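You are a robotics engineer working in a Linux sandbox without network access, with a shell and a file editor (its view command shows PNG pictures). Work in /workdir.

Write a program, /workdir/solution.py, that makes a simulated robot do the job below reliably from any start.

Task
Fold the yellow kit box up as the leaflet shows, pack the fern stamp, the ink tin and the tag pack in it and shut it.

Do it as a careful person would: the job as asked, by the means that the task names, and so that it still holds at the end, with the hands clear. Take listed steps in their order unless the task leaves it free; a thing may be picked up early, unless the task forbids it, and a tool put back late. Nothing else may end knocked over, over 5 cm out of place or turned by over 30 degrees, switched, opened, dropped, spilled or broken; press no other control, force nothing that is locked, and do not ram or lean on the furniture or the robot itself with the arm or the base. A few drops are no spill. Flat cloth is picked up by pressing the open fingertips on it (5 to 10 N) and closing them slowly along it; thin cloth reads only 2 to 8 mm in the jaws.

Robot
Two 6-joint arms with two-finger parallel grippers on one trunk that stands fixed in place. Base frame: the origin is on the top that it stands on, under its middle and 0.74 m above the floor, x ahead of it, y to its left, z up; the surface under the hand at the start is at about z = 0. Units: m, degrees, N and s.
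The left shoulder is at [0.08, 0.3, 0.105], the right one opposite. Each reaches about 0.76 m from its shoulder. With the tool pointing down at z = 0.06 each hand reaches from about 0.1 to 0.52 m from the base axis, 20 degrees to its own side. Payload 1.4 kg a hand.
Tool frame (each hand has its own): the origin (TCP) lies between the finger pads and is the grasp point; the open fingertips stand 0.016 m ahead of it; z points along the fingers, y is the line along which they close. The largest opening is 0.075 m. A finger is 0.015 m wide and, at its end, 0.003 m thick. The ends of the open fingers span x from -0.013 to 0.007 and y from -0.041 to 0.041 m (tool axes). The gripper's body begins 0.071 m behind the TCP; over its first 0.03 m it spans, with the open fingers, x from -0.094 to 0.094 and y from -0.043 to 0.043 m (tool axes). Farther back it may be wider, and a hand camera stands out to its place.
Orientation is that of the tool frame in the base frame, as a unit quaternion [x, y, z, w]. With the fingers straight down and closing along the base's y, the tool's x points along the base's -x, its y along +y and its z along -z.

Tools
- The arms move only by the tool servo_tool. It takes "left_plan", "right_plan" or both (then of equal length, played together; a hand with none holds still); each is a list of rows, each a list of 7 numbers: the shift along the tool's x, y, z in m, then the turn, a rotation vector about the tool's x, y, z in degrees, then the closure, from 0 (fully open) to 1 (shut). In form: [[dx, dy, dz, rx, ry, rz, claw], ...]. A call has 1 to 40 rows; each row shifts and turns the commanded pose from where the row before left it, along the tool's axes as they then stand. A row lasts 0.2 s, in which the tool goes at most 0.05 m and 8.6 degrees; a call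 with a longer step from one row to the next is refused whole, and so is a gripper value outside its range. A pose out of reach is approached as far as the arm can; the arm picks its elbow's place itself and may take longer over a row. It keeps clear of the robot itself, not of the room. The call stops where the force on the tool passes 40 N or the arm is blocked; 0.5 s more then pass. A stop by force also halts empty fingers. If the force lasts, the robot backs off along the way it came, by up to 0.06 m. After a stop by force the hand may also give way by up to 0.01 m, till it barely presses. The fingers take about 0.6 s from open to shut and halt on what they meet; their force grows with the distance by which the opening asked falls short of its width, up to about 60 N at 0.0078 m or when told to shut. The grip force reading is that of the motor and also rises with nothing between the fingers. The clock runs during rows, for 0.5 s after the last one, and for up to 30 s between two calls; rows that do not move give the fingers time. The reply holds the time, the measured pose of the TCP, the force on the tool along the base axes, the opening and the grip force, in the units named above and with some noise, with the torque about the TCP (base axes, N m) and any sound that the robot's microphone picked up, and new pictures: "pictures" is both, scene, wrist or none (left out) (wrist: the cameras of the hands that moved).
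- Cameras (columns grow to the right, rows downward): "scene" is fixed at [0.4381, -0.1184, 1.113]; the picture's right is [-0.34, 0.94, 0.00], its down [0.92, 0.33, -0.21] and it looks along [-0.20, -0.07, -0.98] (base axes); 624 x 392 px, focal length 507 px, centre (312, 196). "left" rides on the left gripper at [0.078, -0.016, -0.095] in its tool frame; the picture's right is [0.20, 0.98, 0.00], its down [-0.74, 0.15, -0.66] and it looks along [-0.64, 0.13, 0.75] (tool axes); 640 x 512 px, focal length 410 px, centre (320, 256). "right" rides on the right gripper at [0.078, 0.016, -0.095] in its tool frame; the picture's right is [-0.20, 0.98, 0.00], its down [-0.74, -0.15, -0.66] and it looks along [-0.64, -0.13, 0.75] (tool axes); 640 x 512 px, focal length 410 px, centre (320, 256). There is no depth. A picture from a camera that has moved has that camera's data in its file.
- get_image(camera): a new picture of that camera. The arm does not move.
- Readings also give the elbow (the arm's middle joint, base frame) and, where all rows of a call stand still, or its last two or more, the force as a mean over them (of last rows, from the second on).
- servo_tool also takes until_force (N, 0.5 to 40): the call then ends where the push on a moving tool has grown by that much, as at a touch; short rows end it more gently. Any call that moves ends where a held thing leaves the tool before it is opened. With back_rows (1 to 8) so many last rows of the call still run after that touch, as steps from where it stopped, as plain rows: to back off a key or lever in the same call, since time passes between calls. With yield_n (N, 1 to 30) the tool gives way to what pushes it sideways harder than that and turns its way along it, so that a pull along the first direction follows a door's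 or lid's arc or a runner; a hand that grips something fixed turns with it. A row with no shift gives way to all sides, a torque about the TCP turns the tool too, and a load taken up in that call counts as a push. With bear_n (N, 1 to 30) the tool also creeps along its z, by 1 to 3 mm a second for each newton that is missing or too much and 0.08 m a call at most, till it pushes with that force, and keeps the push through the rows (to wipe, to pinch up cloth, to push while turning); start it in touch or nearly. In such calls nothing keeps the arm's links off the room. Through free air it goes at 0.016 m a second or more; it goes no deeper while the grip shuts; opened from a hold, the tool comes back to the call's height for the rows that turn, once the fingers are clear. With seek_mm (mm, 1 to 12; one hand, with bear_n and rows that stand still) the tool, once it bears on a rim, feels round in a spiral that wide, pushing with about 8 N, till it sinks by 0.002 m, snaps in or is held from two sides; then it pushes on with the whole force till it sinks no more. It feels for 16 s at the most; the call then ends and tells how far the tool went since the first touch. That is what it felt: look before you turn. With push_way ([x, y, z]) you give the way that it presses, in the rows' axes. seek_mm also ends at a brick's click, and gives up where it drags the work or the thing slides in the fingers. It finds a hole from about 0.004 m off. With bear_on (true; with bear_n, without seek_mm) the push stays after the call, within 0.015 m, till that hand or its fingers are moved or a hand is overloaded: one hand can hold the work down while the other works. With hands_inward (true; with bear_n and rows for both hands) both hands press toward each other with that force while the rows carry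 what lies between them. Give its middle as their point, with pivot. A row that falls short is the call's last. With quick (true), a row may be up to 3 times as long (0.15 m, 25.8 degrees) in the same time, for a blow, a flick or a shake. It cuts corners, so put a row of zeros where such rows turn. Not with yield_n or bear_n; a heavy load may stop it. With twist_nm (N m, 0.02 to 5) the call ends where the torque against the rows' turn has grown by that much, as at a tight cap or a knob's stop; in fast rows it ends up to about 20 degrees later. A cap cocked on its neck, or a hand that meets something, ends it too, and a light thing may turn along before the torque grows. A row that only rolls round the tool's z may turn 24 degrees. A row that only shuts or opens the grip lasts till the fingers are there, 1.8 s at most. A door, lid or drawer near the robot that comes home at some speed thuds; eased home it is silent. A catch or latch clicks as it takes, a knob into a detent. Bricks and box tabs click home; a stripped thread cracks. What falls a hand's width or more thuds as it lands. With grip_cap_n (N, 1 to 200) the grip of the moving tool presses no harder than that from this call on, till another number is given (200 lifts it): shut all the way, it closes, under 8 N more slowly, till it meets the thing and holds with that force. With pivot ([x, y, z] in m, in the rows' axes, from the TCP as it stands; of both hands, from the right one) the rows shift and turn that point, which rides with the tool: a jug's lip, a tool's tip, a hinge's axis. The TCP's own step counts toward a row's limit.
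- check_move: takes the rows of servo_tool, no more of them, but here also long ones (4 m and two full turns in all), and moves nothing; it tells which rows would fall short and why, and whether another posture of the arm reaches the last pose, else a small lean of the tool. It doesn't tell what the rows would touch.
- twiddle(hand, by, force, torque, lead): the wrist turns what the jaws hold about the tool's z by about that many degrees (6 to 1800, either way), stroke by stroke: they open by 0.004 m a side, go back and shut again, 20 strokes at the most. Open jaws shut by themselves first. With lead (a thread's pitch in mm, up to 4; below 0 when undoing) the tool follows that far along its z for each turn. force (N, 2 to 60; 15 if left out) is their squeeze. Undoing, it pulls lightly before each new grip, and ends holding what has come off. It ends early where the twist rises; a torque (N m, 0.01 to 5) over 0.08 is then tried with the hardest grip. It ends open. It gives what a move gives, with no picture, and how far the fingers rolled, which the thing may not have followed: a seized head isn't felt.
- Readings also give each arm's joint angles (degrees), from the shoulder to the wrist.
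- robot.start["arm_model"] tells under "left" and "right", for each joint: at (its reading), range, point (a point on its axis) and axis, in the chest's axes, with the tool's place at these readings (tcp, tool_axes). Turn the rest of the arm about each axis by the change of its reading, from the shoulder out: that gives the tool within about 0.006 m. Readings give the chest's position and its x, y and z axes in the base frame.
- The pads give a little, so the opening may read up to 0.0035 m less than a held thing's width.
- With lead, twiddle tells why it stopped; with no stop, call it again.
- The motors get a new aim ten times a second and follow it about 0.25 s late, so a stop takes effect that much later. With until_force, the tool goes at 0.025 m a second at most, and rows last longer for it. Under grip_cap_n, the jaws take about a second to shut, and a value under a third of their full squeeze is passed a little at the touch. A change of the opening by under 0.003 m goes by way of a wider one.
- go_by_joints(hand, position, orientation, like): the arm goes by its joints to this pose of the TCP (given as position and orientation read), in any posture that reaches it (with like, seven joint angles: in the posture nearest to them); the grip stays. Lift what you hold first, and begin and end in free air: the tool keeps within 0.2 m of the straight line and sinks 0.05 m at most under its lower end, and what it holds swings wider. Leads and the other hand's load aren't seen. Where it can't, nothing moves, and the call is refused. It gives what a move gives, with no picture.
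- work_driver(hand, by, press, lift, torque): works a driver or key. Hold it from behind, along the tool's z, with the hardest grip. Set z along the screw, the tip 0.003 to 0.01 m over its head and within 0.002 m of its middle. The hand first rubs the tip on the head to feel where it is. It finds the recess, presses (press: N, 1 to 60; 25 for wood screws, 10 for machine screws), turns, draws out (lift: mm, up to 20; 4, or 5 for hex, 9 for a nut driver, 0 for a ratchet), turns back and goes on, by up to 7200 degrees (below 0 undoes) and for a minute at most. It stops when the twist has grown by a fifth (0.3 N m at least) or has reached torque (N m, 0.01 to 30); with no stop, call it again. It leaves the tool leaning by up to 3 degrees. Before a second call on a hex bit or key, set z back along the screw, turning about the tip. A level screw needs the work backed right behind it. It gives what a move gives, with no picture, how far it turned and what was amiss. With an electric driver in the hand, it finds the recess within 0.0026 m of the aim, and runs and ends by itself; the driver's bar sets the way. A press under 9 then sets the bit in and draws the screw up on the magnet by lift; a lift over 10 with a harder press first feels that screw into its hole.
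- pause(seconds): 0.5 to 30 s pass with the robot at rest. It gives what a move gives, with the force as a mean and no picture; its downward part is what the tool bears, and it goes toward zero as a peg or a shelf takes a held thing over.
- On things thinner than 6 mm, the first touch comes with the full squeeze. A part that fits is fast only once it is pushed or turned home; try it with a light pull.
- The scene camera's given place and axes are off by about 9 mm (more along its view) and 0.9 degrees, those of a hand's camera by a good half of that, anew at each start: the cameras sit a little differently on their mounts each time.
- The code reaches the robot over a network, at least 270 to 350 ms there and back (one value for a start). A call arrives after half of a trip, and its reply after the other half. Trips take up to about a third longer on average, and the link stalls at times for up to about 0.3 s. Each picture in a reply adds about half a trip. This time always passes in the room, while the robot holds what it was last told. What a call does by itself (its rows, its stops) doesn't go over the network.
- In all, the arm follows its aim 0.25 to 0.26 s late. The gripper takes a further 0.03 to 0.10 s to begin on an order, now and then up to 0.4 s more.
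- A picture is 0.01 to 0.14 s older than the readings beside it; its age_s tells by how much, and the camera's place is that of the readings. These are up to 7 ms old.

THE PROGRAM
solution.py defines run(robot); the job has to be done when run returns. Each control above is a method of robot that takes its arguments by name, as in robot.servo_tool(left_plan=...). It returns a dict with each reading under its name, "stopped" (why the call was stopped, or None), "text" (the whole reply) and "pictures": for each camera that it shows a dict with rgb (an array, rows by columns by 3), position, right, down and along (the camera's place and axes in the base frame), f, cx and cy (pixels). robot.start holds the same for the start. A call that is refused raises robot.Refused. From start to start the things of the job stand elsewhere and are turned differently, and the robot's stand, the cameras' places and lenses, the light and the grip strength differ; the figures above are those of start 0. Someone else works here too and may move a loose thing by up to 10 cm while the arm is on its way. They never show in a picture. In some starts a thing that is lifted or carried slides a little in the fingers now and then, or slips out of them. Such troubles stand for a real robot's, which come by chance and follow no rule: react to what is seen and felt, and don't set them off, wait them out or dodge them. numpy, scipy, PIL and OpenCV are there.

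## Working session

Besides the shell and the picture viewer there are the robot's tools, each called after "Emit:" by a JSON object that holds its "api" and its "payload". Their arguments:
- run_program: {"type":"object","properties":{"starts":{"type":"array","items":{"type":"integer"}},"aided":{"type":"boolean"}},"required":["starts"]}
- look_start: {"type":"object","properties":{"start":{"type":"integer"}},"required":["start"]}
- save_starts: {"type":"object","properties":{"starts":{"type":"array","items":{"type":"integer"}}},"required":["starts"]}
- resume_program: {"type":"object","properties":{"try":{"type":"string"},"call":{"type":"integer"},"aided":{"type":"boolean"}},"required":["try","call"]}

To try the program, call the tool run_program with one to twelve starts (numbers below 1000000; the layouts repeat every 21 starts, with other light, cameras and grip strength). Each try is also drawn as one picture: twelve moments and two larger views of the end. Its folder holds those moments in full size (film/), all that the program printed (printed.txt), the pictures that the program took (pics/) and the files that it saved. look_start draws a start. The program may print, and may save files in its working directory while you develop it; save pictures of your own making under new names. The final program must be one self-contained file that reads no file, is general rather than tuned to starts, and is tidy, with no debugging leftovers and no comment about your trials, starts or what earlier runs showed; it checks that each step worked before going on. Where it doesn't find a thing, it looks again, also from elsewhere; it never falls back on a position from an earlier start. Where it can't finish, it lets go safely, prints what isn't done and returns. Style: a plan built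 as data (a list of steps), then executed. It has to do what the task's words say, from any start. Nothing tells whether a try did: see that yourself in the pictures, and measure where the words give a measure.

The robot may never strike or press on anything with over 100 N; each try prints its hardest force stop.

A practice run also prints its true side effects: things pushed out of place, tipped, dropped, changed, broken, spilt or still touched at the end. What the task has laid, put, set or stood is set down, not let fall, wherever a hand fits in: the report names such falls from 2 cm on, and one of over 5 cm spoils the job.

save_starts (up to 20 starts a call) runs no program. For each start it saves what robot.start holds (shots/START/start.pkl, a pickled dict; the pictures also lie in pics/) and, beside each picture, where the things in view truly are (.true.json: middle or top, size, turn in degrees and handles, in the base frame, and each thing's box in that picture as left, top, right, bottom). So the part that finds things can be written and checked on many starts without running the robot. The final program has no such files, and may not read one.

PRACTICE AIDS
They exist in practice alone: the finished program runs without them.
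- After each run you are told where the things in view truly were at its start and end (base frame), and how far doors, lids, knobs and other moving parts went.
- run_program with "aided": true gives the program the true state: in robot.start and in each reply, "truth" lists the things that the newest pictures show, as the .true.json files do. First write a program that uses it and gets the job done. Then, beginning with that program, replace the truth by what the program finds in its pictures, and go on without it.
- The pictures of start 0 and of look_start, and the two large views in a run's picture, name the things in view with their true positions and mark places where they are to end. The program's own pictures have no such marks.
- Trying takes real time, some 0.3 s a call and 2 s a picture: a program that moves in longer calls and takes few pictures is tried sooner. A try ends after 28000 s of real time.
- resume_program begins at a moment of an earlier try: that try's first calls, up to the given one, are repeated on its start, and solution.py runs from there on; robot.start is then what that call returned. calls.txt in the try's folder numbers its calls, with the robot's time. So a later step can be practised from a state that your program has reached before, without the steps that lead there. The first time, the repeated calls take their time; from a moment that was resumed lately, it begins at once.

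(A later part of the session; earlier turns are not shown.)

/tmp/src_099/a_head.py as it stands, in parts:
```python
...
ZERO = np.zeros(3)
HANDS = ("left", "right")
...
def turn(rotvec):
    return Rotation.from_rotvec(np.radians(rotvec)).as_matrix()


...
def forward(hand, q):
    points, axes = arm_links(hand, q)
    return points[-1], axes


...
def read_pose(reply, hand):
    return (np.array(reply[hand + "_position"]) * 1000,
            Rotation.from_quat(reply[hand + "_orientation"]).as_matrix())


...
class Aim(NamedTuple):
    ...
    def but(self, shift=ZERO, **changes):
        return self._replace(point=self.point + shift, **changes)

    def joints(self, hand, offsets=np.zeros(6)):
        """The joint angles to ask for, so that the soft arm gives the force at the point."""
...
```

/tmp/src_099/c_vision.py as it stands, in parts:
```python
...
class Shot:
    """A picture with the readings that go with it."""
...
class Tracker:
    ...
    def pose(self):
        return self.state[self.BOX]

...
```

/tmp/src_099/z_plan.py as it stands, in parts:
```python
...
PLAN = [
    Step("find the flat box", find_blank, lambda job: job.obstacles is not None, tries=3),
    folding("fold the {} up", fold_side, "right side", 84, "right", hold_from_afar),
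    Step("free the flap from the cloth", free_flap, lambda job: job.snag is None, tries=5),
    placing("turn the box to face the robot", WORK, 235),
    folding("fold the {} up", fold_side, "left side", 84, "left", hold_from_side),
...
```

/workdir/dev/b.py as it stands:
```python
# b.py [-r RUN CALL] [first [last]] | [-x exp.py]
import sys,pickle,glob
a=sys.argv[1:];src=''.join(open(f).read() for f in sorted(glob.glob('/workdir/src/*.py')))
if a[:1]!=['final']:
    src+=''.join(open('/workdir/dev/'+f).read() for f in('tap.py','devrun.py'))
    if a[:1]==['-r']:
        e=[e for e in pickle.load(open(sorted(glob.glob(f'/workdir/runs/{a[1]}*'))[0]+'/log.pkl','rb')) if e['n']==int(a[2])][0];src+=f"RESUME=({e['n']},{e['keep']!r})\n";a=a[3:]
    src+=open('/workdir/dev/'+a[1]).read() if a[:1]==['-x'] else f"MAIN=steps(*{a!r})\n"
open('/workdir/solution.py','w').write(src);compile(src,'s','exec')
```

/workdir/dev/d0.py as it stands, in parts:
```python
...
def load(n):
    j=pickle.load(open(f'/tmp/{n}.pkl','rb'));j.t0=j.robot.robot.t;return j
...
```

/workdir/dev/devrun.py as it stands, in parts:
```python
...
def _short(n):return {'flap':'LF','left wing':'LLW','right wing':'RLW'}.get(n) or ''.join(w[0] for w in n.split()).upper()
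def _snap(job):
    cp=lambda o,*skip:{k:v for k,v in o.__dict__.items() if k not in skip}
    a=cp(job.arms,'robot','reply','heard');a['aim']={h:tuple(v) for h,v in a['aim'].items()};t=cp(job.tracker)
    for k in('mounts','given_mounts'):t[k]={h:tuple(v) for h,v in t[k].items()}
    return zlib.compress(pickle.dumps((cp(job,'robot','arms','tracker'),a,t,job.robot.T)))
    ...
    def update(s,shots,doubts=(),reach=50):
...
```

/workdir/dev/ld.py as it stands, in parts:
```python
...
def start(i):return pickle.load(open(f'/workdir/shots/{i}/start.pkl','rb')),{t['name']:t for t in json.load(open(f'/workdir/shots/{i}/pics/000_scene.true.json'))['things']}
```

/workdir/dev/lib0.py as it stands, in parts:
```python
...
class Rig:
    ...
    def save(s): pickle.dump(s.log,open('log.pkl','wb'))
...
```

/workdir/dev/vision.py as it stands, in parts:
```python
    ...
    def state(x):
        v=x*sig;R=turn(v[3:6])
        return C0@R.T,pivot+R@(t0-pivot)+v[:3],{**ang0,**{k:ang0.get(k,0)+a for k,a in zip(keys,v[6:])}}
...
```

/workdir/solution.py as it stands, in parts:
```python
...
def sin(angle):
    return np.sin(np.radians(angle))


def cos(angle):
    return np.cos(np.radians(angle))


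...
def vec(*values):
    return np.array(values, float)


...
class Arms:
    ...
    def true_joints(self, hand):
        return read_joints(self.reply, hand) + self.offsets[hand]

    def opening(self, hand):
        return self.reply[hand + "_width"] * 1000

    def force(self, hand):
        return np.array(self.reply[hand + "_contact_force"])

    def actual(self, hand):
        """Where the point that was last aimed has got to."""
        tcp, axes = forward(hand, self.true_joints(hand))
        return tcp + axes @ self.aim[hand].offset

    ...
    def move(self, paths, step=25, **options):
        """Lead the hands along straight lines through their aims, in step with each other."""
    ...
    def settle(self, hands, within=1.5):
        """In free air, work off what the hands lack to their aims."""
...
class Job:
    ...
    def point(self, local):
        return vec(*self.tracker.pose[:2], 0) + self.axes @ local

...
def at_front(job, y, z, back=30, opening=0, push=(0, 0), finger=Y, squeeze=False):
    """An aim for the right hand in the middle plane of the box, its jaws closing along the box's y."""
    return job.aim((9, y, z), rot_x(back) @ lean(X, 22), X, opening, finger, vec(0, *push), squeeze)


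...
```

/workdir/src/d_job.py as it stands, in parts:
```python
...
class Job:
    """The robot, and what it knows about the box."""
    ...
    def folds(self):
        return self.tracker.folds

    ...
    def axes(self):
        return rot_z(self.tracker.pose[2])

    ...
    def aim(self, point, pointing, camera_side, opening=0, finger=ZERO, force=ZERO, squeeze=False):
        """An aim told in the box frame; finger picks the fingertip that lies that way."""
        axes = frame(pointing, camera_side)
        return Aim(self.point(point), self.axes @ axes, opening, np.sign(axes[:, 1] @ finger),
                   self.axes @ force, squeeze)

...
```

```bash
cd /workdir && cat > dev/replay.py <<'EOF'
# rebuild the job state of a try without a log from its pictures: replay.py RUNDIR START LASTPIC
import sys,glob,json,pickle,os
from PIL import Image
exec(''.join(open(f).read() for f in sorted(glob.glob('/tmp/src_099/*.py')))+open('/workdir/dev/tap.py').read()+open('/workdir/dev/devrun.py').read())
d,st,last=sys.argv[1],sys.argv[2],int(sys.argv[3])
pics=[p for p in sorted(glob.glob(f'/workdir/runs/{d}/pics/*.png')) if not os.path.basename(p).startswith('000')]
class Done(BaseException):pass
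class Mock:
    Refused=KeyError;T={}
    def __init__(s):
        s.start=pickle.load(open(f'/workdir/shots/{st}/start.pkl','rb'))
        for h in('scene',*HANDS):s.start['pictures'][h].update(json.load(open(f'/workdir/runs/{d}/pics/000_{h}.json')))
        s.p={h:read_pose(s.start,h) for h in HANDS};s.w={h:75 for h in HANDS}
    def r(s):
        o=dict(stopped=None,text='',t=0)
        for h in HANDS:o.update({h+'_position':s.p[h][0]/1000,h+'_orientation':Rotation.from_matrix(s.p[h][1]).as_quat(),h+'_width':max(s.w[h],1)/1000,h+'_contact_force':[0,0,0]})
        return o
    def servo_tool(s,**k):
        for h in HANDS:
            for row in k.get(h+'_plan',[]):
                p,R=s.p[h];s.p[h]=p+R@row[:3]*1000,R@turn(row[3:6]);s.w[h]=75*(1-row[6])
        return s.r()
    def pause(s,**k):return s.r()
    def check_move(s,**k):return s.r()
def shoot(job,name):
    f=pics.pop(0);assert name in os.path.basename(f),(name,f)
    pic=dict(json.load(open(f[:-4]+'.json')),rgb=np.array(Image.open(f).convert('RGB')));r=dict(job.arms.reply)
    for h in HANDS:
        p,R=forward(h,job.arms.aim[h].but(force=ZERO).joints(h)-job.arms.offsets[h]);r[h+'_position']=p/1000;r[h+'_orientation']=Rotation.from_matrix(R).as_quat()
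    if name!='scene':
        S=job.robot.start;p0,R0=read_pose(S,name);c0=Shot(name,S['pictures'][name],S).camera;c=Shot(name,pic,r).camera
        R=c[0].T@c0[0]@R0;p=c[1]-R@R0.T@(c0[1]-p0);r[name+'_position']=p/1000;r[name+'_orientation']=Rotation.from_matrix(R).as_quat()
    job.n=int(os.path.basename(f)[:3]);return Shot(name,pic,r)
Job.shoot=shoot
def learn(job,shots,*a,**k):
    r=_learn(job,shots,*a,**k);print(job.n,len(shots),r,job.tracker.pose.round(1),job.arms.offsets['right'].round(1),{_short(n):round(v) for n,v in job.folds.items() if abs(v)>3} if len(shots)>1 else '',flush=True)
    if job.n>=last:pickle.dump(_snap(job),open('/tmp/keep.pkl','wb'));raise Done
    return r
Job.learn=learn
job=Job(Mock())
try:
    for s in PLAN:_carry(job,s)
except Done:pass
EOF
time python3 dev/replay.py 099_start60 60 299 2>&1 | tail -22 | cut -c1-200
```

```text
150 3 True [325.1 -78.9 -90.5] [-0.   0.3 -0.8 -2.2 -0.  -2.4] {'LS': 80, 'LFE': 91, 'LBE': -21, 'RS': 89, 'RFE': -38, 'RBE': -37}
152 1 True [325.1 -79.1 -90.8] [-0.1  0.2 -0.8 -2.2  0.1 -2.4] 
161 1 True [322.  -80.5 -90.1] [ 0.   0.2 -0.8 -2.1  0.2 -2.4] 
175 3 True [324.5 -78.9 -90.5] [ 0.   0.3 -0.9 -2.1  0.1 -2.5] {'LS': 81, 'LFE': 91, 'LBE': 91, 'RS': 87, 'RFE': -37, 'RBE': -37}
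178 1 True [324.5 -80.9 -90.6] [ 0.   0.3 -0.9 -2.   0.1 -2.4] 
189 3 True [322.4 -62.9 -90.6] [ 0.   0.3 -0.9 -2.   0.1 -2.4] {'LS': 81, 'LFE': 91, 'LBE': 91, 'RS': 90, 'RFE': -37, 'RBE': -37}
191 1 True [320.2 -65.6 -90.4] [ 0.   0.3 -0.9 -2.   0.1 -2.4] 
196 1 True [321.  -63.2 -91.1] [ 0.   0.1 -0.6 -2.1  0.1 -2.3] 
210 3 True [322.5 -62.9 -90.6] [ 0.   0.1 -0.7 -2.1  0.1 -2.3] {'LS': 81, 'LFE': 91, 'LBE': 91, 'RS': 82, 'RFE': 90, 'RBE': -37}
212 1 True [319.8 -66.6 -90.9] [ 0.1  0.2 -0.7 -2.1  0.1 -2.3] 
217 1 True [321.6 -64.5 -90.9] [ 0.   0.  -0.7 -1.9 -0.  -2.2] 
230 3 True [321.9 -63.2 -90.7] [ 0.   0.  -0.7 -2.   0.  -2.2] {'LS': 81, 'LFE': 91, 'LBE': 91, 'RS': 81, 'RFE': 90, 'RBE': 91}
232 1 True [319.8 -64.8 -90.7] [ 0.   0.  -0.6 -2.   0.  -2.2] 
236 1 True [319.1 -59.9 -91.3] [-0.   0.1 -0.5 -2.2  0.  -2.3] 
246 1 True [321.  -60.2 -91. ] [ 0.   0.1 -0.5 -2.1  0.  -2.2] 
253 1 True [321.6 -60.3 -90.9] [ 0.   0.1 -0.5 -2.1  0.1 -2.2] 
274 3 True [323.2 -64.  -90.5] [ 0.1  0.1 -0.6 -2.1  0.1 -2.3] {'FW': 22, 'IW': 63, 'LS': 82, 'LFE': 92, 'LBE': 91, 'RS': 81, 'RFE': 90, 'RBE': 90}
276 1 True [321.3 -65.  -90.5] [ 0.   0.1 -0.5 -2.1  0.  -2.3] 
280 1 True [322.6 -60.6 -90.8] [ 0.   0.1 -0.5 -2.   0.  -2.3] 
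293 3 True [323.4 -64.5 -90.3] [ 0.   0.1 -0.6 -2.   0.1 -2.4] {'FW': 50, 'IW': 59, 'LS': 82, 'LFE': 92, 'LBE': 91, 'RS': 82, 'RFE': 90, 'RBE': 90}
295 1 True [322.3 -65.3 -90.3] [ 0.   0.1 -0.6 -2.   0.1 -2.4] 
299 1 True [323.7 -61.  -90.5] [ 0.   0.1 -0.5 -2.   0.1 -2.4] 
real	0m27.635s
user	0m34.605s
sys	0m0.572s
```

```bash
cd /workdir && md5sum solution.py && ls -la /tmp/keep.pkl && python3 - <<'EOF'
import pickle
k=pickle.load(open('/tmp/keep.pkl','rb'))
open('/workdir/dev/k60.py','w').write(f"RESUME=(257,{k!r})\n")
EOF
cat > dev/x26.py <<'EOF'
ROWS=[(-115,76,22,60,0,0),(-90, 78, 25, 60, .5, 0), (-64, 78, 25, 60, 1, 0), (-44, 72, 25, 60, 1.5, 0), (-37, 60, 23, 60, 1, -1),(-37, 46, 19, 60, 0, -4), (-42, 33, 14, 52, -1, -4), (-52, 23, 10, 38, -2, -3)]
N=[1,2,2,2,2,2,1]
def MAIN(job):
    K='FW WT IW LS RS LFE RFE'.split();A=job.arms;h='right';job.robot.quiet=True
    at=lambda r:at_front(job,*r[:4],tuple(r[4:]))
    job.shoot('scene');job.shoot('right');T=job.robot.T;print(T.get('box'),job.tracker.pose,[(k,round(T.get(k,0))) for k in K])
    A.move({h:at(ROWS[0])},grip_cap_n=200);A.settle([h])
    def show():
        T=job.robot.T
        p=(A.actual(h)-job.point(ZERO))@job.axes;y=forward(h,A.true_joints(h))[1][:,1]@job.axes;q=p-y*np.sign(y[1])*A.opening(h)
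        print('far',p[1:].round(),'near',q[1:].round(),'top',vec(-76.9-47.8*cos(T['FW']),47.8*sin(T['FW'])+2).round(),'F',(A.force(h)@job.axes)[1:].round(),'w%.0f'%A.opening(h),*[f'{k}={T.get(k,0):.0f}' for k in K],T['box'].round())
    for a,b,n in zip(ROWS,ROWS[1:],N):
        for r in np.linspace(a,b,n+1)[1:]:
            A.move({h:at(r)},step=6);show()
        job.shoot('right')
    def astride(height, opening, back, squeeze=False):
        return at_front(job, -82, height, back, opening, (0, -2 * (not squeeze)), -Y, squeeze)
    A.move({h: [astride(17, 28, 0), astride(15, 28, -4)]}, step=5);show();job.shoot('right')
    A.move({h: [astride(14, 11, -4, True)] * 8}, step=8);show()
EOF
cat dev/k60.py dev/x26.py > dev/e26.py && python3 dev/b.py -x e26.py && echo built
```

```text
e64aee2bee1c07da9d2cb67835f3f665  solution.py
-rw-r--r-- 1 agent agent 9944 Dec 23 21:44 /tmp/keep.pkl
built
```

Emit:
{"api": "resume_program", "payload": {"try": "099_start60", "call": 257, "aided": true}}

```text
start 60: the program ran to its end; ended at 600 s after 27 calls; force stops 0; side effects: kit box is still touched; kit box front is still touched; kit box inner is still touched; picture: runs/101_start60/film.png
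truly, at the start (base frame, m): yellow kit box middle [0.235, -0.193, 0.002], turned 1.0 degrees; fern stamp middle [0.339, -0.434, 0.015], turned 91.0 degrees; yellow kit box inside top [0.235, -0.191, 0.003], turned 1.0 degrees; ink tin middle [0.251, -0.435, 0.015], turned 91.0 degrees; tag pack middle [0.163, -0.436, 0.015], turned 91.0 degrees; orange t-shirt middle [0.274, -0.597, 0.031], its own corners (two of the hem, then the upper outer ends) [[0.243, -0.572, 0.001], [0.243, -0.592, 0.003], [0.291, -0.685, 0.001], [0.211, -0.532, 0.006]], the middle of its top edge [0.387, -0.559, 0.004], 21% lying open; baren knob middle [0.155, -0.78, 0.017], turned -90.0 degrees; folded teal t-shirt middle [0.025, -0.625, 0.031], turned 91.0 degrees; yellow t-shirt middle [0.25, 0.234, 0.032], its own corners (two of the hem, then the upper outer ends) [[0.282, 0.212, 0.001], [0.282, 0.232, 0.003], [0.234, 0.324, 0.001], [0.314, 0.172, 0.006]], the middle of its top edge [0.139, 0.2, 0.004], 21% lying open; goods board middle [0.251, -0.435, 0.003], turned 91.0 degrees; baren cover middle [0.125, -0.885, 0.011], turned 90.0 degrees; yellow kit box lid flap middle [0.231, 0.094, 0.002], turned to 0.0 degrees (shut 90.0, open 0.0); yellow kit box inner wall middle [0.236, -0.348, 0.002], turned to 0.0 degrees (shut 90.0, open 0.0); yellow kit box right lid wing middle [0.333, 0.007, 0.002], turned to 0.0 degrees (shut 90.0, open 0.0); yellow kit box wall top middle [0.236, -0.321, 0.002], turned to -0.0 degrees (shut 90.0, open 0.0); yellow kit box lid middle [0.232, 0.003, 0.002], turned to 0.0 degrees (shut 90.0, open 0.0)
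truly, at the end (base frame, m): yellow kit box middle [0.315, -0.065, 0.002], turned -91.0 degrees; fern stamp middle [0.339, -0.434, 0.015], turned 91.0 degrees; yellow kit box inside top [0.316, -0.065, 0.003], turned -91.0 degrees; ink tin middle [0.251, -0.435, 0.015], turned 91.0 degrees; tag pack middle [0.163, -0.436, 0.015], turned 91.0 degrees; yellow kit box inner wall middle [0.245, -0.064, 0.028], turned to 110.9 degrees (shut 90.0, open 0.0); yellow kit box front wall middle [0.238, -0.064, 0.026], turned to 90.5 degrees (shut 90.0, open 0.0); yellow kit box wall top middle [0.242, -0.064, 0.051], turned to 69.1 degrees (shut 90.0, open 0.0); yellow kit box left back ear middle [0.389, -0.008, 0.025], turned to 90.7 degrees (shut 90.0, open 0.0); yellow kit box right front ear middle [0.24, -0.12, 0.025], turned to 89.9 degrees (shut 90.0, open 0.0); yellow kit box left side middle [0.316, 0.021, 0.026], turned to 90.8 degrees (shut 90.0, open 0.0); yellow kit box back wall middle [0.415, -0.067, 0.002], turned to 0.2 degrees (shut 90.0, open 0.0); yellow kit box right side middle [0.313, -0.151, 0.026], turned to 91.5 degrees (shut 90.0, open 0.0); yellow kit box lid middle [0.511, -0.069, 0.0], turned to -1.4 degrees (shut 90.0, open 0.0); yellow kit box left lid wing middle [0.516, 0.031, 0.0], turned to -0.0 degrees (shut 90.0, open 0.0); yellow kit box right lid wing middle [0.512, -0.17, 0.0], turned to -0.0 degrees (shut 90.0, open 0.0)
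truly, parts that move: yellow kit box lid flap turns from 90 (shut) to 0 (open) degrees: 0 at the start, 0 to 0 on the way, 0 at the end; yellow kit box inner wall turns from 90 (shut) to 0 (open) degrees: 0 at the start, -0.6 to 110.9 on the way, 110.9 at the end; yellow kit box right lid wing turns from 90 (shut) to 0 (open) degrees: 0 at the start, 0 to 0 on the way, -0 at the end; yellow kit box wall top turns from 90 (shut) to 0 (open) degrees: -0 at the start, -0 to 104.8 on the way, 69.1 at the end; yellow kit box lid turns from 90 (shut) to 0 (open) degrees: 0 at the start, -1.5 to 0 on the way, -1.4 at the end; yellow kit box left front ear turns from 90 (shut) to 0 (open) degrees: -0 at the start, -43 to 157.2 on the way, 89.9 at the end; yellow kit box back wall turns from 90 (shut) to 0 (open) degrees: -0 at the start, -2 to 0.3 on the way, 0.2 at the end; yellow kit box left back ear turns from 90 (shut) to 0 (open) degrees: 0 at the start, -43 to 155.9 on the way, 90.7 at the end
```

```bash
cd /workdir && cp /tmp/solution_099.py solution.py && cat runs/101_start60/out.txt | cut -c1-220; python3 -c "
from PIL import Image, ImageDraw
import glob
names=sorted(glob.glob('runs/101_start60/pics/*_right.png'))[-8:]
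W,H=400,320
im=Image.new('RGB',(W*4,H*2))
for i,n in enumerate(names):
    p=Image.open(n).convert('RGB').point(lambda v:min(255,int(255*(v/255)**.7))).resize((W,H))
    ImageDraw.Draw(p).text((4,4),n[-14:],fill='white')
    im.paste(p,(i%4*W,i//4*H))
im.save('/tmp/m60.png')
"
```

```text
[312. -66.   2. -91.   0.] [323.65708288 -60.95743387 -90.53753018] [('FW', 50), ('WT', 56), ('IW', 1), ('LS', 82), ('RS', 82), ('LFE', 92), ('RFE', 91)]
far [-89.  76.] near [-144.   51.] top [-101.   43.] F [-2.  1.] w60 FW=59 WT=59 IW=1 LS=82 RS=82 LFE=92 RFE=91 [312. -66.   2. -91.   0.]
far [-77.  76.] near [-131.   51.] top [-95.  46.] F [-1.  1.] w60 FW=67 WT=64 IW=1 LS=82 RS=82 LFE=92 RFE=91 [312. -66.   2. -91.   0.]
far [-63.  76.] near [-118.   50.] top [-90.  48.] F [-1. -1.] w60 FW=74 WT=67 IW=1 LS=82 RS=82 LFE=92 RFE=91 [312. -66.   2. -91.   0.]
far [-52.  75.] near [-106.   49.] top [-87.  49.] F [-1.  1.] w60 FW=78 WT=72 IW=2 LS=82 RS=82 LFE=92 RFE=91 [312. -66.   2. -91.   0.]
far [-41.  73.] near [-95.  47.] top [-84.  49.] F [-1. -1.] w60 FW=82 WT=73 IW=2 LS=82 RS=82 LFE=94 RFE=94 [312. -66.   2. -91.   0.]
far [-37.  69.] near [-92.  43.] top [-82.  49.] F [-1.  2.] w60 FW=83 WT=76 IW=4 LS=83 RS=84 LFE=97 RFE=96 [312. -66.   2. -91.   0.]
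far [-34.  63.] near [-89.  38.] top [-80.  50.] F [-0.  2.] w60 FW=86 WT=80 IW=5 LS=86 RS=86 LFE=100 RFE=100 [312. -66.   2. -91.   0.]
far [-35.  52.] near [-91.  30.] top [-82.  50.] F [0. 2.] w60 FW=84 WT=93 IW=6 LS=90 RS=90 LFE=97 RFE=96 [312. -66.   1. -91.   0.]
far [-35.  46.] near [-92.  26.] top [-82.  50.] F [-1.  6.] w60 FW=84 WT=94 IW=13 LS=91 RS=91 LFE=97 RFE=96 [312. -66.   1. -91.   0.]
far [-36.  44.] near [-89.  26.] top [-81.  50.] F [-1.  7.] w56 FW=85 WT=93 IW=17 LS=92 RS=92 LFE=97 RFE=96 [312. -66.   1. -91.   0.]
far [-36.  42.] near [-87.  27.] top [-81.  50.] F [-1.  9.] w53 FW=85 WT=92 IW=20 LS=92 RS=92 LFE=97 RFE=95 [312. -66.   1. -91.   0.]
far [-51.  25.] near [-89.  18.] top [-78.  50.] F [2. 2.] w38 FW=88 WT=98 IW=49 LS=91 RS=92 LFE=90 RFE=90 [314. -65.   2. -91.   0.]
far [-78.  18.] near [-108.   20.] top [-78.  50.] F [0. 3.] w30 FW=89 WT=98 IW=54 LS=91 RS=92 LFE=90 RFE=90 [314. -65.   2. -91.   0.]
far [-78.  20.] near [-87.  20.] top [-76.  50.] F [-0.  2.] w9 FW=90 WT=69 IW=111 LS=91 RS=92 LFE=90 RFE=90 [315. -65.   2. -91.   0.]
== @284 end t=599.9
```

View /tmp/m60.png

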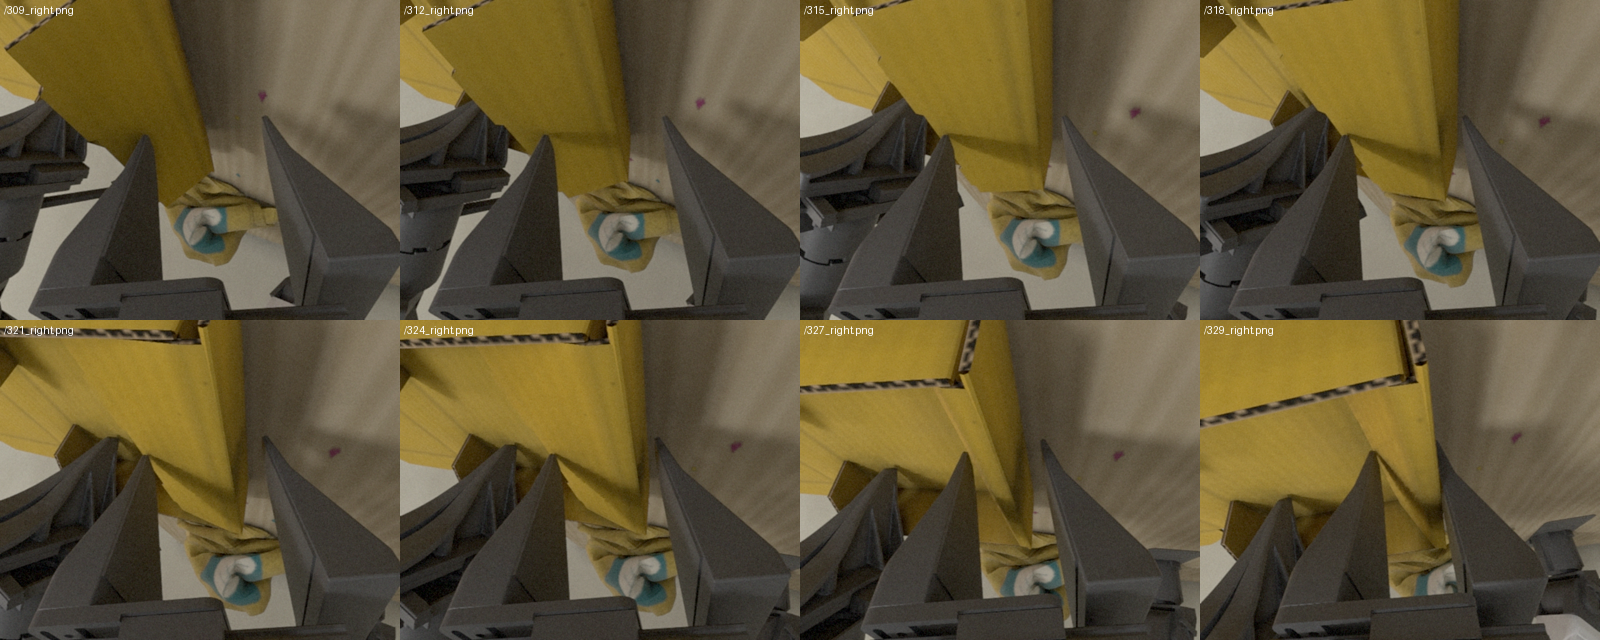

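```bash
cd /workdir && cat > dev/x27.py <<'EOF'
OLD=[(-115,76,22,60,0,0),(-90, 78, 25, 60, .5, 0), (-64, 78, 25, 60, 1, 0), (-44, 72, 25, 60, 1.5, 0), (-37, 60, 23, 60, 1, -1),(-37, 46, 19, 60, 0, -4), (-42, 33, 14, 52, -1, -4), (-52, 23, 10, 38, -2, -3)]
NEW=[(-115,76,22,60,0,0),(-90, 78, 25, 60, .5, 0), (-64, 78, 25, 60, 1, 0), (-48, 71, 25, 55, 1.5, 0), (-42, 60, 23, 55, 1, -1),(-42, 46, 19, 55, 0, -4), (-45, 33, 14, 49, -1, -5), (-53, 23, 10, 37, -2, -3)]
def MAIN(job):
    K='FW WT IW LS RS LFE RFE'.split();A=job.arms;h='right';job.robot.quiet=True
    job.tracker.state[:2]+=(job.axes@Y)[:2]*DY
    at=lambda r:at_front(job,r[0],r[1]+DZ,*r[2:4],tuple(r[4:]))
    A.move({h:at(ROWS[0])},grip_cap_n=200);A.settle([h])
    def show():
        job.shoot('right');T=job.robot.T
        p=(A.actual(h)-job.point(ZERO))@job.axes
        print('far',p[1:].round(),'F',(A.force(h)@job.axes)[1:].round(),'w%.0f'%A.opening(h),*[f'{k}={T.get(k,0):.0f}' for k in K])
    A.move({h:[at(r) for r in ROWS[1:]]},step=6);show()
    def astride(height, opening, back, squeeze=False):
        return at_front(job, -82, height+DZ, back, opening, (0, -2 * (not squeeze)), -Y, squeeze)
    A.move({h: [astride(17, 28, 0), astride(15, 28, -4)]}, step=5)
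    A.move({h: [astride(14, 11, -4, True)] * 8}, step=8);show()
EOF
cat > v <<'EOF'
#!/bin/bash
cd /workdir; d=$(ls -d runs/*_start60 | tail -1); echo $d; cut -c1-200 $d/out.txt | tail -${N:-4}
(cat dev/k60.py dev/x27.py; echo "ROWS,DY,DZ=$1,$2,${3:-0}") > dev/e26.py && python3 dev/b.py -x e26.py; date
EOF
chmod +x v; N=1 ./v OLD 0
```

```text
bash: v: Is a directory
bash: ./v: Is a directory
```

```bash
cd /workdir && cat > dev/var.sh <<'EOF'
#!/bin/bash
cd /workdir; d=$(ls -d runs/*_start60 | tail -1); echo $d; cut -c1-200 $d/out.txt | tail -${N:-4}
(cat dev/k60.py dev/x27.py; echo "ROWS,DY,DZ=$1,$2,${3:-0}") > dev/e26.py && python3 dev/b.py -x e26.py; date
EOF
N=1 bash dev/var.sh OLD 0
```

```text
runs/101_start60
== @284 end t=599.9
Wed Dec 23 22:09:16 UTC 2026
```

Emit:
{"api": "resume_program", "payload": {"try": "099_start60", "call": 257, "aided": true}}

```text
start 60: the program ran to its end; ended at 585 s after 8 calls; force stops 0; side effects: kit box is still touched; kit box front is still touched; kit box inner is still touched; picture: runs/102_start60/film.png
truly, at the start (base frame, m): yellow kit box middle [0.235, -0.193, 0.002], turned 1.0 degrees; fern stamp middle [0.339, -0.434, 0.015], turned 91.0 degrees; yellow kit box inside top [0.235, -0.191, 0.003], turned 1.0 degrees; ink tin middle [0.251, -0.435, 0.015], turned 91.0 degrees; tag pack middle [0.163, -0.436, 0.015], turned 91.0 degrees; orange t-shirt middle [0.274, -0.597, 0.031], its own corners (two of the hem, then the upper outer ends) [[0.243, -0.572, 0.001], [0.243, -0.592, 0.003], [0.291, -0.685, 0.001], [0.211, -0.532, 0.006]], the middle of its top edge [0.387, -0.559, 0.004], 21% lying open; baren knob middle [0.155, -0.78, 0.017], turned -90.0 degrees;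 folded teal t-shirt middle [0.025, -0.625, 0.031], turned 91.0 degrees; yellow t-shirt middle [0.25, 0.234, 0.032], its own corners (two of the hem, then the upper outer ends) [[0.282, 0.212, 0.001], [0.282, 0.232, 0.003], [0.234, 0.324, 0.001], [0.314, 0.172, 0.006]], the middle of its top edge [0.139, 0.2, 0.004], 21% lying open; goods board middle [0.251, -0.435, 0.003], turned 91.0 degrees; baren cover middle [0.125, -0.885, 0.011], turned 90.0 degrees; yellow kit box lid flap middle [0.231, 0.094, 0.002], turned to 0.0 degrees (shut 90.0, open 0.0); yellow kit box inner wall middle [0.236, -0.348, 0.002], turned to 0.0 degrees (shut 90.0, open 0.0); yellow kit box right lid wing middle [0.333, 0.007, 0.002], turned to 0.0 degrees (shut 90.0, open 0.0); yellow kit box wall top middle [0.236, -0.321, 0.002], turned to -0.0 degrees (shut 90.0, open 0.0); yellow kit box lid middle [0.232, 0.003, 0.002], turned to 0.0 degrees (shut 90.0, open 0.0)
truly, at the end (base frame, m): yellow kit box middle [0.314, -0.067, 0.001], turned -91.0 degrees; fern stamp middle [0.339, -0.434, 0.015], turned 91.0 degrees; yellow kit box inside top [0.316, -0.067, 0.003], turned -91.0 degrees; ink tin middle [0.251, -0.435, 0.015], turned 91.0 degrees; tag pack middle [0.163, -0.436, 0.015], turned 91.0 degrees; yellow kit box inner wall middle [0.244, -0.066, 0.028], turned to 111.0 degrees (shut 90.0, open 0.0); yellow kit box front wall middle [0.238, -0.066, 0.026], turned to 90.5 degrees (shut 90.0, open 0.0); yellow kit box wall top middle [0.241, -0.066, 0.051], turned to 69.0 degrees (shut 90.0, open 0.0); yellow kit box left back ear middle [0.388, -0.008, 0.025], turned to 90.7 degrees (shut 90.0, open 0.0); yellow kit box right front ear middle [0.241, -0.123, 0.025], turned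 to 89.9 degrees (shut 90.0, open 0.0); yellow kit box left side middle [0.315, 0.02, 0.026], turned to 90.5 degrees (shut 90.0, open 0.0); yellow kit box back wall middle [0.415, -0.068, 0.002], turned to 0.2 degrees (shut 90.0, open 0.0); yellow kit box right side middle [0.313, -0.152, 0.026], turned to 91.6 degrees (shut 90.0, open 0.0); yellow kit box lid middle [0.511, -0.069, 0.0], turned to -1.4 degrees (shut 90.0, open 0.0); yellow kit box left lid wing middle [0.515, 0.032, 0.0], turned to -0.0 degrees (shut 90.0, open 0.0); yellow kit box right lid wing middle [0.513, -0.169, 0.0], turned to -0.0 degrees (shut 90.0, open 0.0)
truly, parts that move: yellow kit box lid flap turns from 90 (shut) to 0 (open) degrees: 0 at the start, 0 to 0 on the way, 0 at the end; yellow kit box inner wall turns from 90 (shut) to 0 (open) degrees: 0 at the start, 0 to 111 on the way, 111 at the end; yellow kit box right lid wing turns from 90 (shut) to 0 (open) degrees: 0 at the start, 0 to 0 on the way, -0 at the end; yellow kit box wall top turns from 90 (shut) to 0 (open) degrees: -0 at the start, -0 to 98 on the way, 69 at the end; yellow kit box lid turns from 90 (shut) to 0 (open) degrees: 0 at the start, -1.5 to 0 on the way, -1.4 at the end; yellow kit box left back ear turns from 90 (shut) to 0 (open) degrees: 90.7 at the start, 90.7 to 90.7 on the way, 90.7 at the end; yellow kit box left side turns from 90 (shut) to 0 (open) degrees: 81.8 at the start, 81.8 to 91.9 on the way, 90.5 at the end; yellow kit box back wall turns from 90 (shut) to 0 (open) degrees: 0.2 at the start, 0.1 to 0.2 on the way, 0.2 at the end
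```

```bash
cd /workdir && bash dev/var.sh OLD 2
```

```text
runs/102_start60
far [-44.  37.] F [-0. 10.] w39 FW=86 WT=84 IW=51 LS=92 RS=92 LFE=90 RFE=90
far [-78.  21.] F [-0.  3.] w8 FW=90 WT=69 IW=111 LS=90 RS=92 LFE=90 RFE=90
== @265 end t=583.9
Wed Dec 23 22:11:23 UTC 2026
```

Emit:
{"api": "resume_program", "payload": {"try": "099_start60", "call": 257, "aided": true}}

```text
start 60: the program ran to its end; ended at 585 s after 8 calls; force stops 0; side effects: kit box is still touched; kit box front is still touched; kit box inner is still touched; picture: runs/103_start60/film.png
truly, at the start (base frame, m): yellow kit box middle [0.235, -0.193, 0.002], turned 1.0 degrees; fern stamp middle [0.339, -0.434, 0.015], turned 91.0 degrees; yellow kit box inside top [0.235, -0.191, 0.003], turned 1.0 degrees; ink tin middle [0.251, -0.435, 0.015], turned 91.0 degrees; tag pack middle [0.163, -0.436, 0.015], turned 91.0 degrees; orange t-shirt middle [0.274, -0.597, 0.031], its own corners (two of the hem, then the upper outer ends) [[0.243, -0.572, 0.001], [0.243, -0.592, 0.003], [0.291, -0.685, 0.001], [0.211, -0.532, 0.006]], the middle of its top edge [0.387, -0.559, 0.004], 21% lying open; baren knob middle [0.155, -0.78, 0.017], turned -90.0 degrees; folded teal t-shirt middle [0.025, -0.625, 0.031], turned 91.0 degrees; yellow t-shirt middle [0.25, 0.234, 0.032], its own corners (two of the hem, then the upper outer ends) [[0.282, 0.212, 0.001], [0.282, 0.232, 0.003], [0.234, 0.324, 0.001], [0.314, 0.172, 0.006]], the middle of its top edge [0.139, 0.2, 0.004], 21% lying open; goods board middle [0.251, -0.435, 0.003], turned 91.0 degrees; baren cover middle [0.125, -0.885, 0.011], turned 90.0 degrees; yellow kit box lid flap middle [0.231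, 0.094, 0.002], turned to 0.0 degrees (shut 90.0, open 0.0); yellow kit box inner wall middle [0.236, -0.348, 0.002], turned to 0.0 degrees (shut 90.0, open 0.0); yellow kit box right lid wing middle [0.333, 0.007, 0.002], turned to 0.0 degrees (shut 90.0, open 0.0); yellow kit box wall top middle [0.236, -0.321, 0.002], turned to -0.0 degrees (shut 90.0, open 0.0); yellow kit box lid middle [0.232, 0.003, 0.002], turned to 0.0 degrees (shut 90.0, open 0.0)
truly, at the end (base frame, m): yellow kit box middle [0.313, -0.066, 0.001], turned -91.0 degrees; fern stamp middle [0.339, -0.434, 0.015], turned 91.0 degrees; yellow kit box inside top [0.315, -0.066, 0.003], turned -91.0 degrees; ink tin middle [0.251, -0.435, 0.015], turned 91.0 degrees; tag pack middle [0.163, -0.436, 0.015], turned 91.0 degrees; yellow kit box inner wall middle [0.243, -0.064, 0.028], turned to 110.9 degrees (shut 90.0, open 0.0); yellow kit box front wall middle [0.237, -0.064, 0.026], turned to 90.5 degrees (shut 90.0, open 0.0); yellow kit box wall top middle [0.24, -0.064, 0.051], turned to 69.1 degrees (shut 90.0, open 0.0); yellow kit box left back ear middle [0.387, -0.008, 0.025], turned to 90.7 degrees (shut 90.0, open 0.0); yellow kit box right front ear middle [0.239, -0.121, 0.025], turned to 89.9 degrees (shut 90.0, open 0.0); yellow kit box left side middle [0.314, 0.021, 0.026], turned to 90.9 degrees (shut 90.0, open 0.0); yellow kit box back wall middle [0.414, -0.067, 0.002], turned to 0.2 degrees (shut 90.0, open 0.0); yellow kit box right side middle [0.311, -0.151, 0.026], turned to 91.5 degrees (shut 90.0, open 0.0); yellow kit box lid middle [0.509, -0.069, 0.0], turned to -1.4 degrees (shut 90.0, open 0.0); yellow kit box left lid wing middle [0.514, 0.031, 0.0], turned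 to -0.0 degrees (shut 90.0, open 0.0); yellow kit box right lid wing middle [0.51, -0.169, 0.0], turned to -0.0 degrees (shut 90.0, open 0.0)
truly, parts that move: yellow kit box lid flap turns from 90 (shut) to 0 (open) degrees: 0 at the start, 0 to 0 on the way, 0 at the end; yellow kit box inner wall turns from 90 (shut) to 0 (open) degrees: 0 at the start, 0 to 110.9 on the way, 110.9 at the end; yellow kit box right lid wing turns from 90 (shut) to 0 (open) degrees: 0 at the start, 0 to 0 on the way, -0 at the end; yellow kit box wall top turns from 90 (shut) to 0 (open) degrees: -0 at the start, -0 to 97.8 on the way, 69.1 at the end; yellow kit box lid turns from 90 (shut) to 0 (open) degrees: 0 at the start, -1.5 to 0 on the way, -1.4 at the end; yellow kit box left back ear turns from 90 (shut) to 0 (open) degrees: 90.7 at the start, 90.7 to 90.7 on the way, 90.7 at the end; yellow kit box left side turns from 90 (shut) to 0 (open) degrees: 81.8 at the start, 81.8 to 91.3 on the way, 90.9 at the end; yellow kit box back wall turns from 90 (shut) to 0 (open) degrees: 0.2 at the start, 0.1 to 0.2 on the way, 0.2 at the end
```

```bash
cd /workdir && cat >> dev/x27.py <<'EOF'
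    if not 6 < A.opening(h) < 13 or A.actual(h)[2] > 30:
        A.move({h: [at_front(job, -52, 40, 4, 45)] * 2 + [at_front(job, -52, 110, 10, 60)]}, step=12);show()
EOF
bash dev/var.sh OLD 5
```

```text
runs/103_start60
far [-55.  24.] F [2. 4.] w38 FW=88 WT=98 IW=51 LS=91 RS=92 LFE=90 RFE=90
far [-82.  20.] F [-1.  4.] w9 FW=90 WT=69 IW=111 LS=91 RS=92 LFE=90 RFE=90
== @265 end t=584.7
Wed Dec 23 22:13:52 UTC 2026
```

Emit:
{"api": "resume_program", "payload": {"try": "099_start60", "call": 257, "aided": true}}

```text
start 60: the program ran to its end; ended at 590 s after 11 calls; force stops 0; side effects: kit box is still touched; picture: runs/104_start60/film.png
truly, at the start (base frame, m): yellow kit box middle [0.235, -0.193, 0.002], turned 1.0 degrees; fern stamp middle [0.339, -0.434, 0.015], turned 91.0 degrees; yellow kit box inside top [0.235, -0.191, 0.003], turned 1.0 degrees; ink tin middle [0.251, -0.435, 0.015], turned 91.0 degrees; tag pack middle [0.163, -0.436, 0.015], turned 91.0 degrees; orange t-shirt middle [0.274, -0.597, 0.031], its own corners (two of the hem, then the upper outer ends) [[0.243, -0.572, 0.001], [0.243, -0.592, 0.003], [0.291, -0.685, 0.001], [0.211, -0.532, 0.006]], the middle of its top edge [0.387, -0.559, 0.004], 21% lying open; baren knob middle [0.155, -0.78, 0.017], turned -90.0 degrees; folded teal t-shirt middle [0.025, -0.625, 0.031], turned 91.0 degrees; yellow t-shirt middle [0.25, 0.234, 0.032], its own corners (two of the hem, then the upper outer ends) [[0.282, 0.212, 0.001], [0.282, 0.232, 0.003], [0.234, 0.324, 0.001], [0.314, 0.172, 0.006]], the middle of its top edge [0.139, 0.2, 0.004], 21% lying open; goods board middle [0.251, -0.435, 0.003], turned 91.0 degrees; baren cover middle [0.125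, -0.885, 0.011], turned 90.0 degrees; yellow kit box lid flap middle [0.231, 0.094, 0.002], turned to 0.0 degrees (shut 90.0, open 0.0); yellow kit box inner wall middle [0.236, -0.348, 0.002], turned to 0.0 degrees (shut 90.0, open 0.0); yellow kit box right lid wing middle [0.333, 0.007, 0.002], turned to 0.0 degrees (shut 90.0, open 0.0); yellow kit box wall top middle [0.236, -0.321, 0.002], turned to -0.0 degrees (shut 90.0, open 0.0); yellow kit box lid middle [0.232, 0.003, 0.002], turned to 0.0 degrees (shut 90.0, open 0.0)
truly, at the end (base frame, m): yellow kit box middle [0.312, -0.066, 0.002], turned -91.0 degrees; fern stamp middle [0.339, -0.434, 0.015], turned 91.0 degrees; yellow kit box inside top [0.314, -0.066, 0.003], turned -91.0 degrees; ink tin middle [0.251, -0.435, 0.015], turned 91.0 degrees; tag pack middle [0.163, -0.436, 0.015], turned 91.0 degrees; yellow kit box left back ear middle [0.386, -0.007, 0.026], turned to 90.7 degrees (shut 90.0, open 0.0); yellow kit box left side middle [0.314, 0.022, 0.026], turned to 88.2 degrees (shut 90.0, open 0.0); yellow kit box inner wall middle [0.218, -0.064, 0.068], turned to 1.5 degrees (shut 90.0, open 0.0); yellow kit box back wall middle [0.413, -0.067, 0.002], turned to 0.2 degrees (shut 90.0, open 0.0); yellow kit box wall top middle [0.208, -0.064, 0.043], turned to 59.8 degrees (shut 90.0, open 0.0); yellow kit box front wall middle [0.221, -0.064, 0.021], turned to 52.4 degrees (shut 90.0, open 0.0); yellow kit box right front ear middle [0.238, -0.121, 0.025], turned to 90.6 degrees (shut 90.0, open 0.0); yellow kit box right back ear middle [0.384, -0.126, 0.025], turned to 90.8 degrees (shut 90.0, open 0.0); yellow kit box left front ear middle [0.239, -0.006, 0.026], turned to 88.5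 degrees (shut 90.0, open 0.0); yellow kit box right side middle [0.311, -0.151, 0.026], turned to 91.6 degrees (shut 90.0, open 0.0); yellow kit box lid middle [0.508, -0.069, 0.0], turned to -1.5 degrees (shut 90.0, open 0.0)
truly, parts that move: yellow kit box lid flap turns from 90 (shut) to 0 (open) degrees: 0 at the start, 0 to 0 on the way, 0 at the end; yellow kit box inner wall turns from 90 (shut) to 0 (open) degrees: 0 at the start, -2.2 to 1.5 on the way, 1.5 at the end; yellow kit box right lid wing turns from 90 (shut) to 0 (open) degrees: 0 at the start, 0 to 0 on the way, 0 at the end; yellow kit box wall top turns from 90 (shut) to 0 (open) degrees: -0 at the start, -0 to 94.8 on the way, 59.8 at the end; yellow kit box lid turns from 90 (shut) to 0 (open) degrees: 0 at the start, -1.5 to 0 on the way, -1.5 at the end; yellow kit box left back ear turns from 90 (shut) to 0 (open) degrees: 90.7 at the start, 90.7 to 90.7 on the way, 90.7 at the end; yellow kit box left side turns from 90 (shut) to 0 (open) degrees: 81.8 at the start, 81.8 to 91.6 on the way, 88.2 at the end; yellow kit box back wall turns from 90 (shut) to 0 (open) degrees: 0.2 at the start, 0.2 to 0.2 on the way, 0.2 at the end
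```

```bash
cd /workdir && sed -i 's/^NEW=.*/NEW=[(-115,76,22,60,0,0),(-90, 78, 25, 60, .5, 0), (-64, 78, 25, 60, 1, 0), (-48, 71, 25, 55, 1.5, 0), (-42, 60, 23, 55, 1, -1),(-42, 46, 19, 55, 0, -5), (-45, 33, 14, 49, -1, -7), (-53, 23, 10, 37, -2, -4)]/' dev/x27.py && bash dev/var.sh NEW -4
```

```text
runs/104_start60
far [-39.  60.] F [-1. 23.] w38 FW=91 WT=87 IW=-1 LS=88 RS=88 LFE=114 RFE=112
far [-78.  53.] F [-1. 21.] w0 FW=91 WT=95 IW=-2 LS=92 RS=92 LFE=113 RFE=110
far [-52. 115.] F [-0. -1.] w60 FW=52 WT=60 IW=2 LS=88 RS=92 LFE=88 RFE=91
== @268 end t=588.9
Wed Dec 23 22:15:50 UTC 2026
```

Emit:
{"api": "resume_program", "payload": {"try": "099_start60", "call": 257, "aided": true}}

```text
start 60: the program ran to its end; ended at 586 s after 8 calls; force stops 0; side effects: kit box is still touched; kit box front is still touched; kit box inner is still touched; picture: runs/105_start60/film.png
truly, at the start (base frame, m): yellow kit box middle [0.235, -0.193, 0.002], turned 1.0 degrees; fern stamp middle [0.339, -0.434, 0.015], turned 91.0 degrees; yellow kit box inside top [0.235, -0.191, 0.003], turned 1.0 degrees; ink tin middle [0.251, -0.435, 0.015], turned 91.0 degrees; tag pack middle [0.163, -0.436, 0.015], turned 91.0 degrees; orange t-shirt middle [0.274, -0.597, 0.031], its own corners (two of the hem, then the upper outer ends) [[0.243, -0.572, 0.001], [0.243, -0.592, 0.003], [0.291, -0.685, 0.001], [0.211, -0.532, 0.006]], the middle of its top edge [0.387, -0.559, 0.004], 21% lying open; baren knob middle [0.155, -0.78, 0.017], turned -90.0 degrees; folded teal t-shirt middle [0.025, -0.625, 0.031], turned 91.0 degrees; yellow t-shirt middle [0.25, 0.234, 0.032], its own corners (two of the hem, then the upper outer ends) [[0.282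, 0.212, 0.001], [0.282, 0.232, 0.003], [0.234, 0.324, 0.001], [0.314, 0.172, 0.006]], the middle of its top edge [0.139, 0.2, 0.004], 21% lying open; goods board middle [0.251, -0.435, 0.003], turned 91.0 degrees; baren cover middle [0.125, -0.885, 0.011], turned 90.0 degrees; yellow kit box lid flap middle [0.231, 0.094, 0.002], turned to 0.0 degrees (shut 90.0, open 0.0); yellow kit box inner wall middle [0.236, -0.348, 0.002], turned to 0.0 degrees (shut 90.0, open 0.0); yellow kit box right lid wing middle [0.333, 0.007, 0.002], turned to 0.0 degrees (shut 90.0, open 0.0); yellow kit box wall top middle [0.236, -0.321, 0.002], turned to -0.0 degrees (shut 90.0, open 0.0); yellow kit box lid middle [0.232, 0.003, 0.002], turned to 0.0 degrees (shut 90.0, open 0.0)
truly, at the end (base frame, m): yellow kit box middle [0.312, -0.066, 0.001], turned -91.0 degrees; fern stamp middle [0.339, -0.434, 0.015], turned 91.0 degrees; yellow kit box inside top [0.314, -0.066, 0.003], turned -91.0 degrees; ink tin middle [0.251, -0.435, 0.015], turned 91.0 degrees; tag pack middle [0.163, -0.436, 0.015], turned 91.0 degrees; yellow kit box inner wall middle [0.242, -0.065, 0.028], turned to 111.2 degrees (shut 90.0, open 0.0); yellow kit box front wall middle [0.236, -0.065, 0.026], turned to 90.4 degrees (shut 90.0, open 0.0); yellow kit box wall top middle [0.24, -0.065, 0.051], turned to 68.9 degrees (shut 90.0, open 0.0); yellow kit box left back ear middle [0.386, -0.007, 0.026], turned to 90.7 degrees (shut 90.0, open 0.0); yellow kit box right front ear middle [0.238, -0.121, 0.025], turned to 89.9 degrees (shut 90.0, open 0.0); yellow kit box left side middle [0.314, 0.021, 0.026], turned to 89.6 degrees (shut 90.0, open 0.0); yellow kit box back wall middle [0.413, -0.067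, 0.002], turned to 0.2 degrees (shut 90.0, open 0.0); yellow kit box right side middle [0.311, -0.152, 0.026], turned to 91.5 degrees (shut 90.0, open 0.0); yellow kit box lid middle [0.509, -0.069, 0.0], turned to -1.5 degrees (shut 90.0, open 0.0); yellow kit box left lid wing middle [0.513, 0.031, 0.0], turned to -0.0 degrees (shut 90.0, open 0.0); yellow kit box right lid wing middle [0.51, -0.169, 0.0], turned to -0.0 degrees (shut 90.0, open 0.0)
truly, parts that move: yellow kit box lid flap turns from 90 (shut) to 0 (open) degrees: 0 at the start, 0 to 0 on the way, 0 at the end; yellow kit box inner wall turns from 90 (shut) to 0 (open) degrees: 0 at the start, 0 to 111.2 on the way, 111.2 at the end; yellow kit box right lid wing turns from 90 (shut) to 0 (open) degrees: 0 at the start, 0 to 0 on the way, -0 at the end; yellow kit box wall top turns from 90 (shut) to 0 (open) degrees: -0 at the start, -0 to 97.8 on the way, 68.9 at the end; yellow kit box lid turns from 90 (shut) to 0 (open) degrees: 0 at the start, -1.5 to 0 on the way, -1.5 at the end; yellow kit box left back ear turns from 90 (shut) to 0 (open) degrees: 90.7 at the start, 90.7 to 90.7 on the way, 90.7 at the end; yellow kit box left side turns from 90 (shut) to 0 (open) degrees: 81.8 at the start, 81.8 to 92 on the way, 89.6 at the end; yellow kit box back wall turns from 90 (shut) to 0 (open) degrees: 0.2 at the start, 0.2 to 0.2 on the way, 0.2 at the end
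```

```bash
cd /workdir && bash dev/var.sh NEW -10
```

```text
runs/105_start60
far [-42.  41.] F [-1. 14.] w40 FW=83 WT=81 IW=38 LS=92 RS=92 LFE=96 RFE=91
far [-76.  19.] F [-1.  3.] w8 FW=90 WT=69 IW=111 LS=90 RS=92 LFE=90 RFE=90
== @265 end t=584.9
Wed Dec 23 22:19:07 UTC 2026
```

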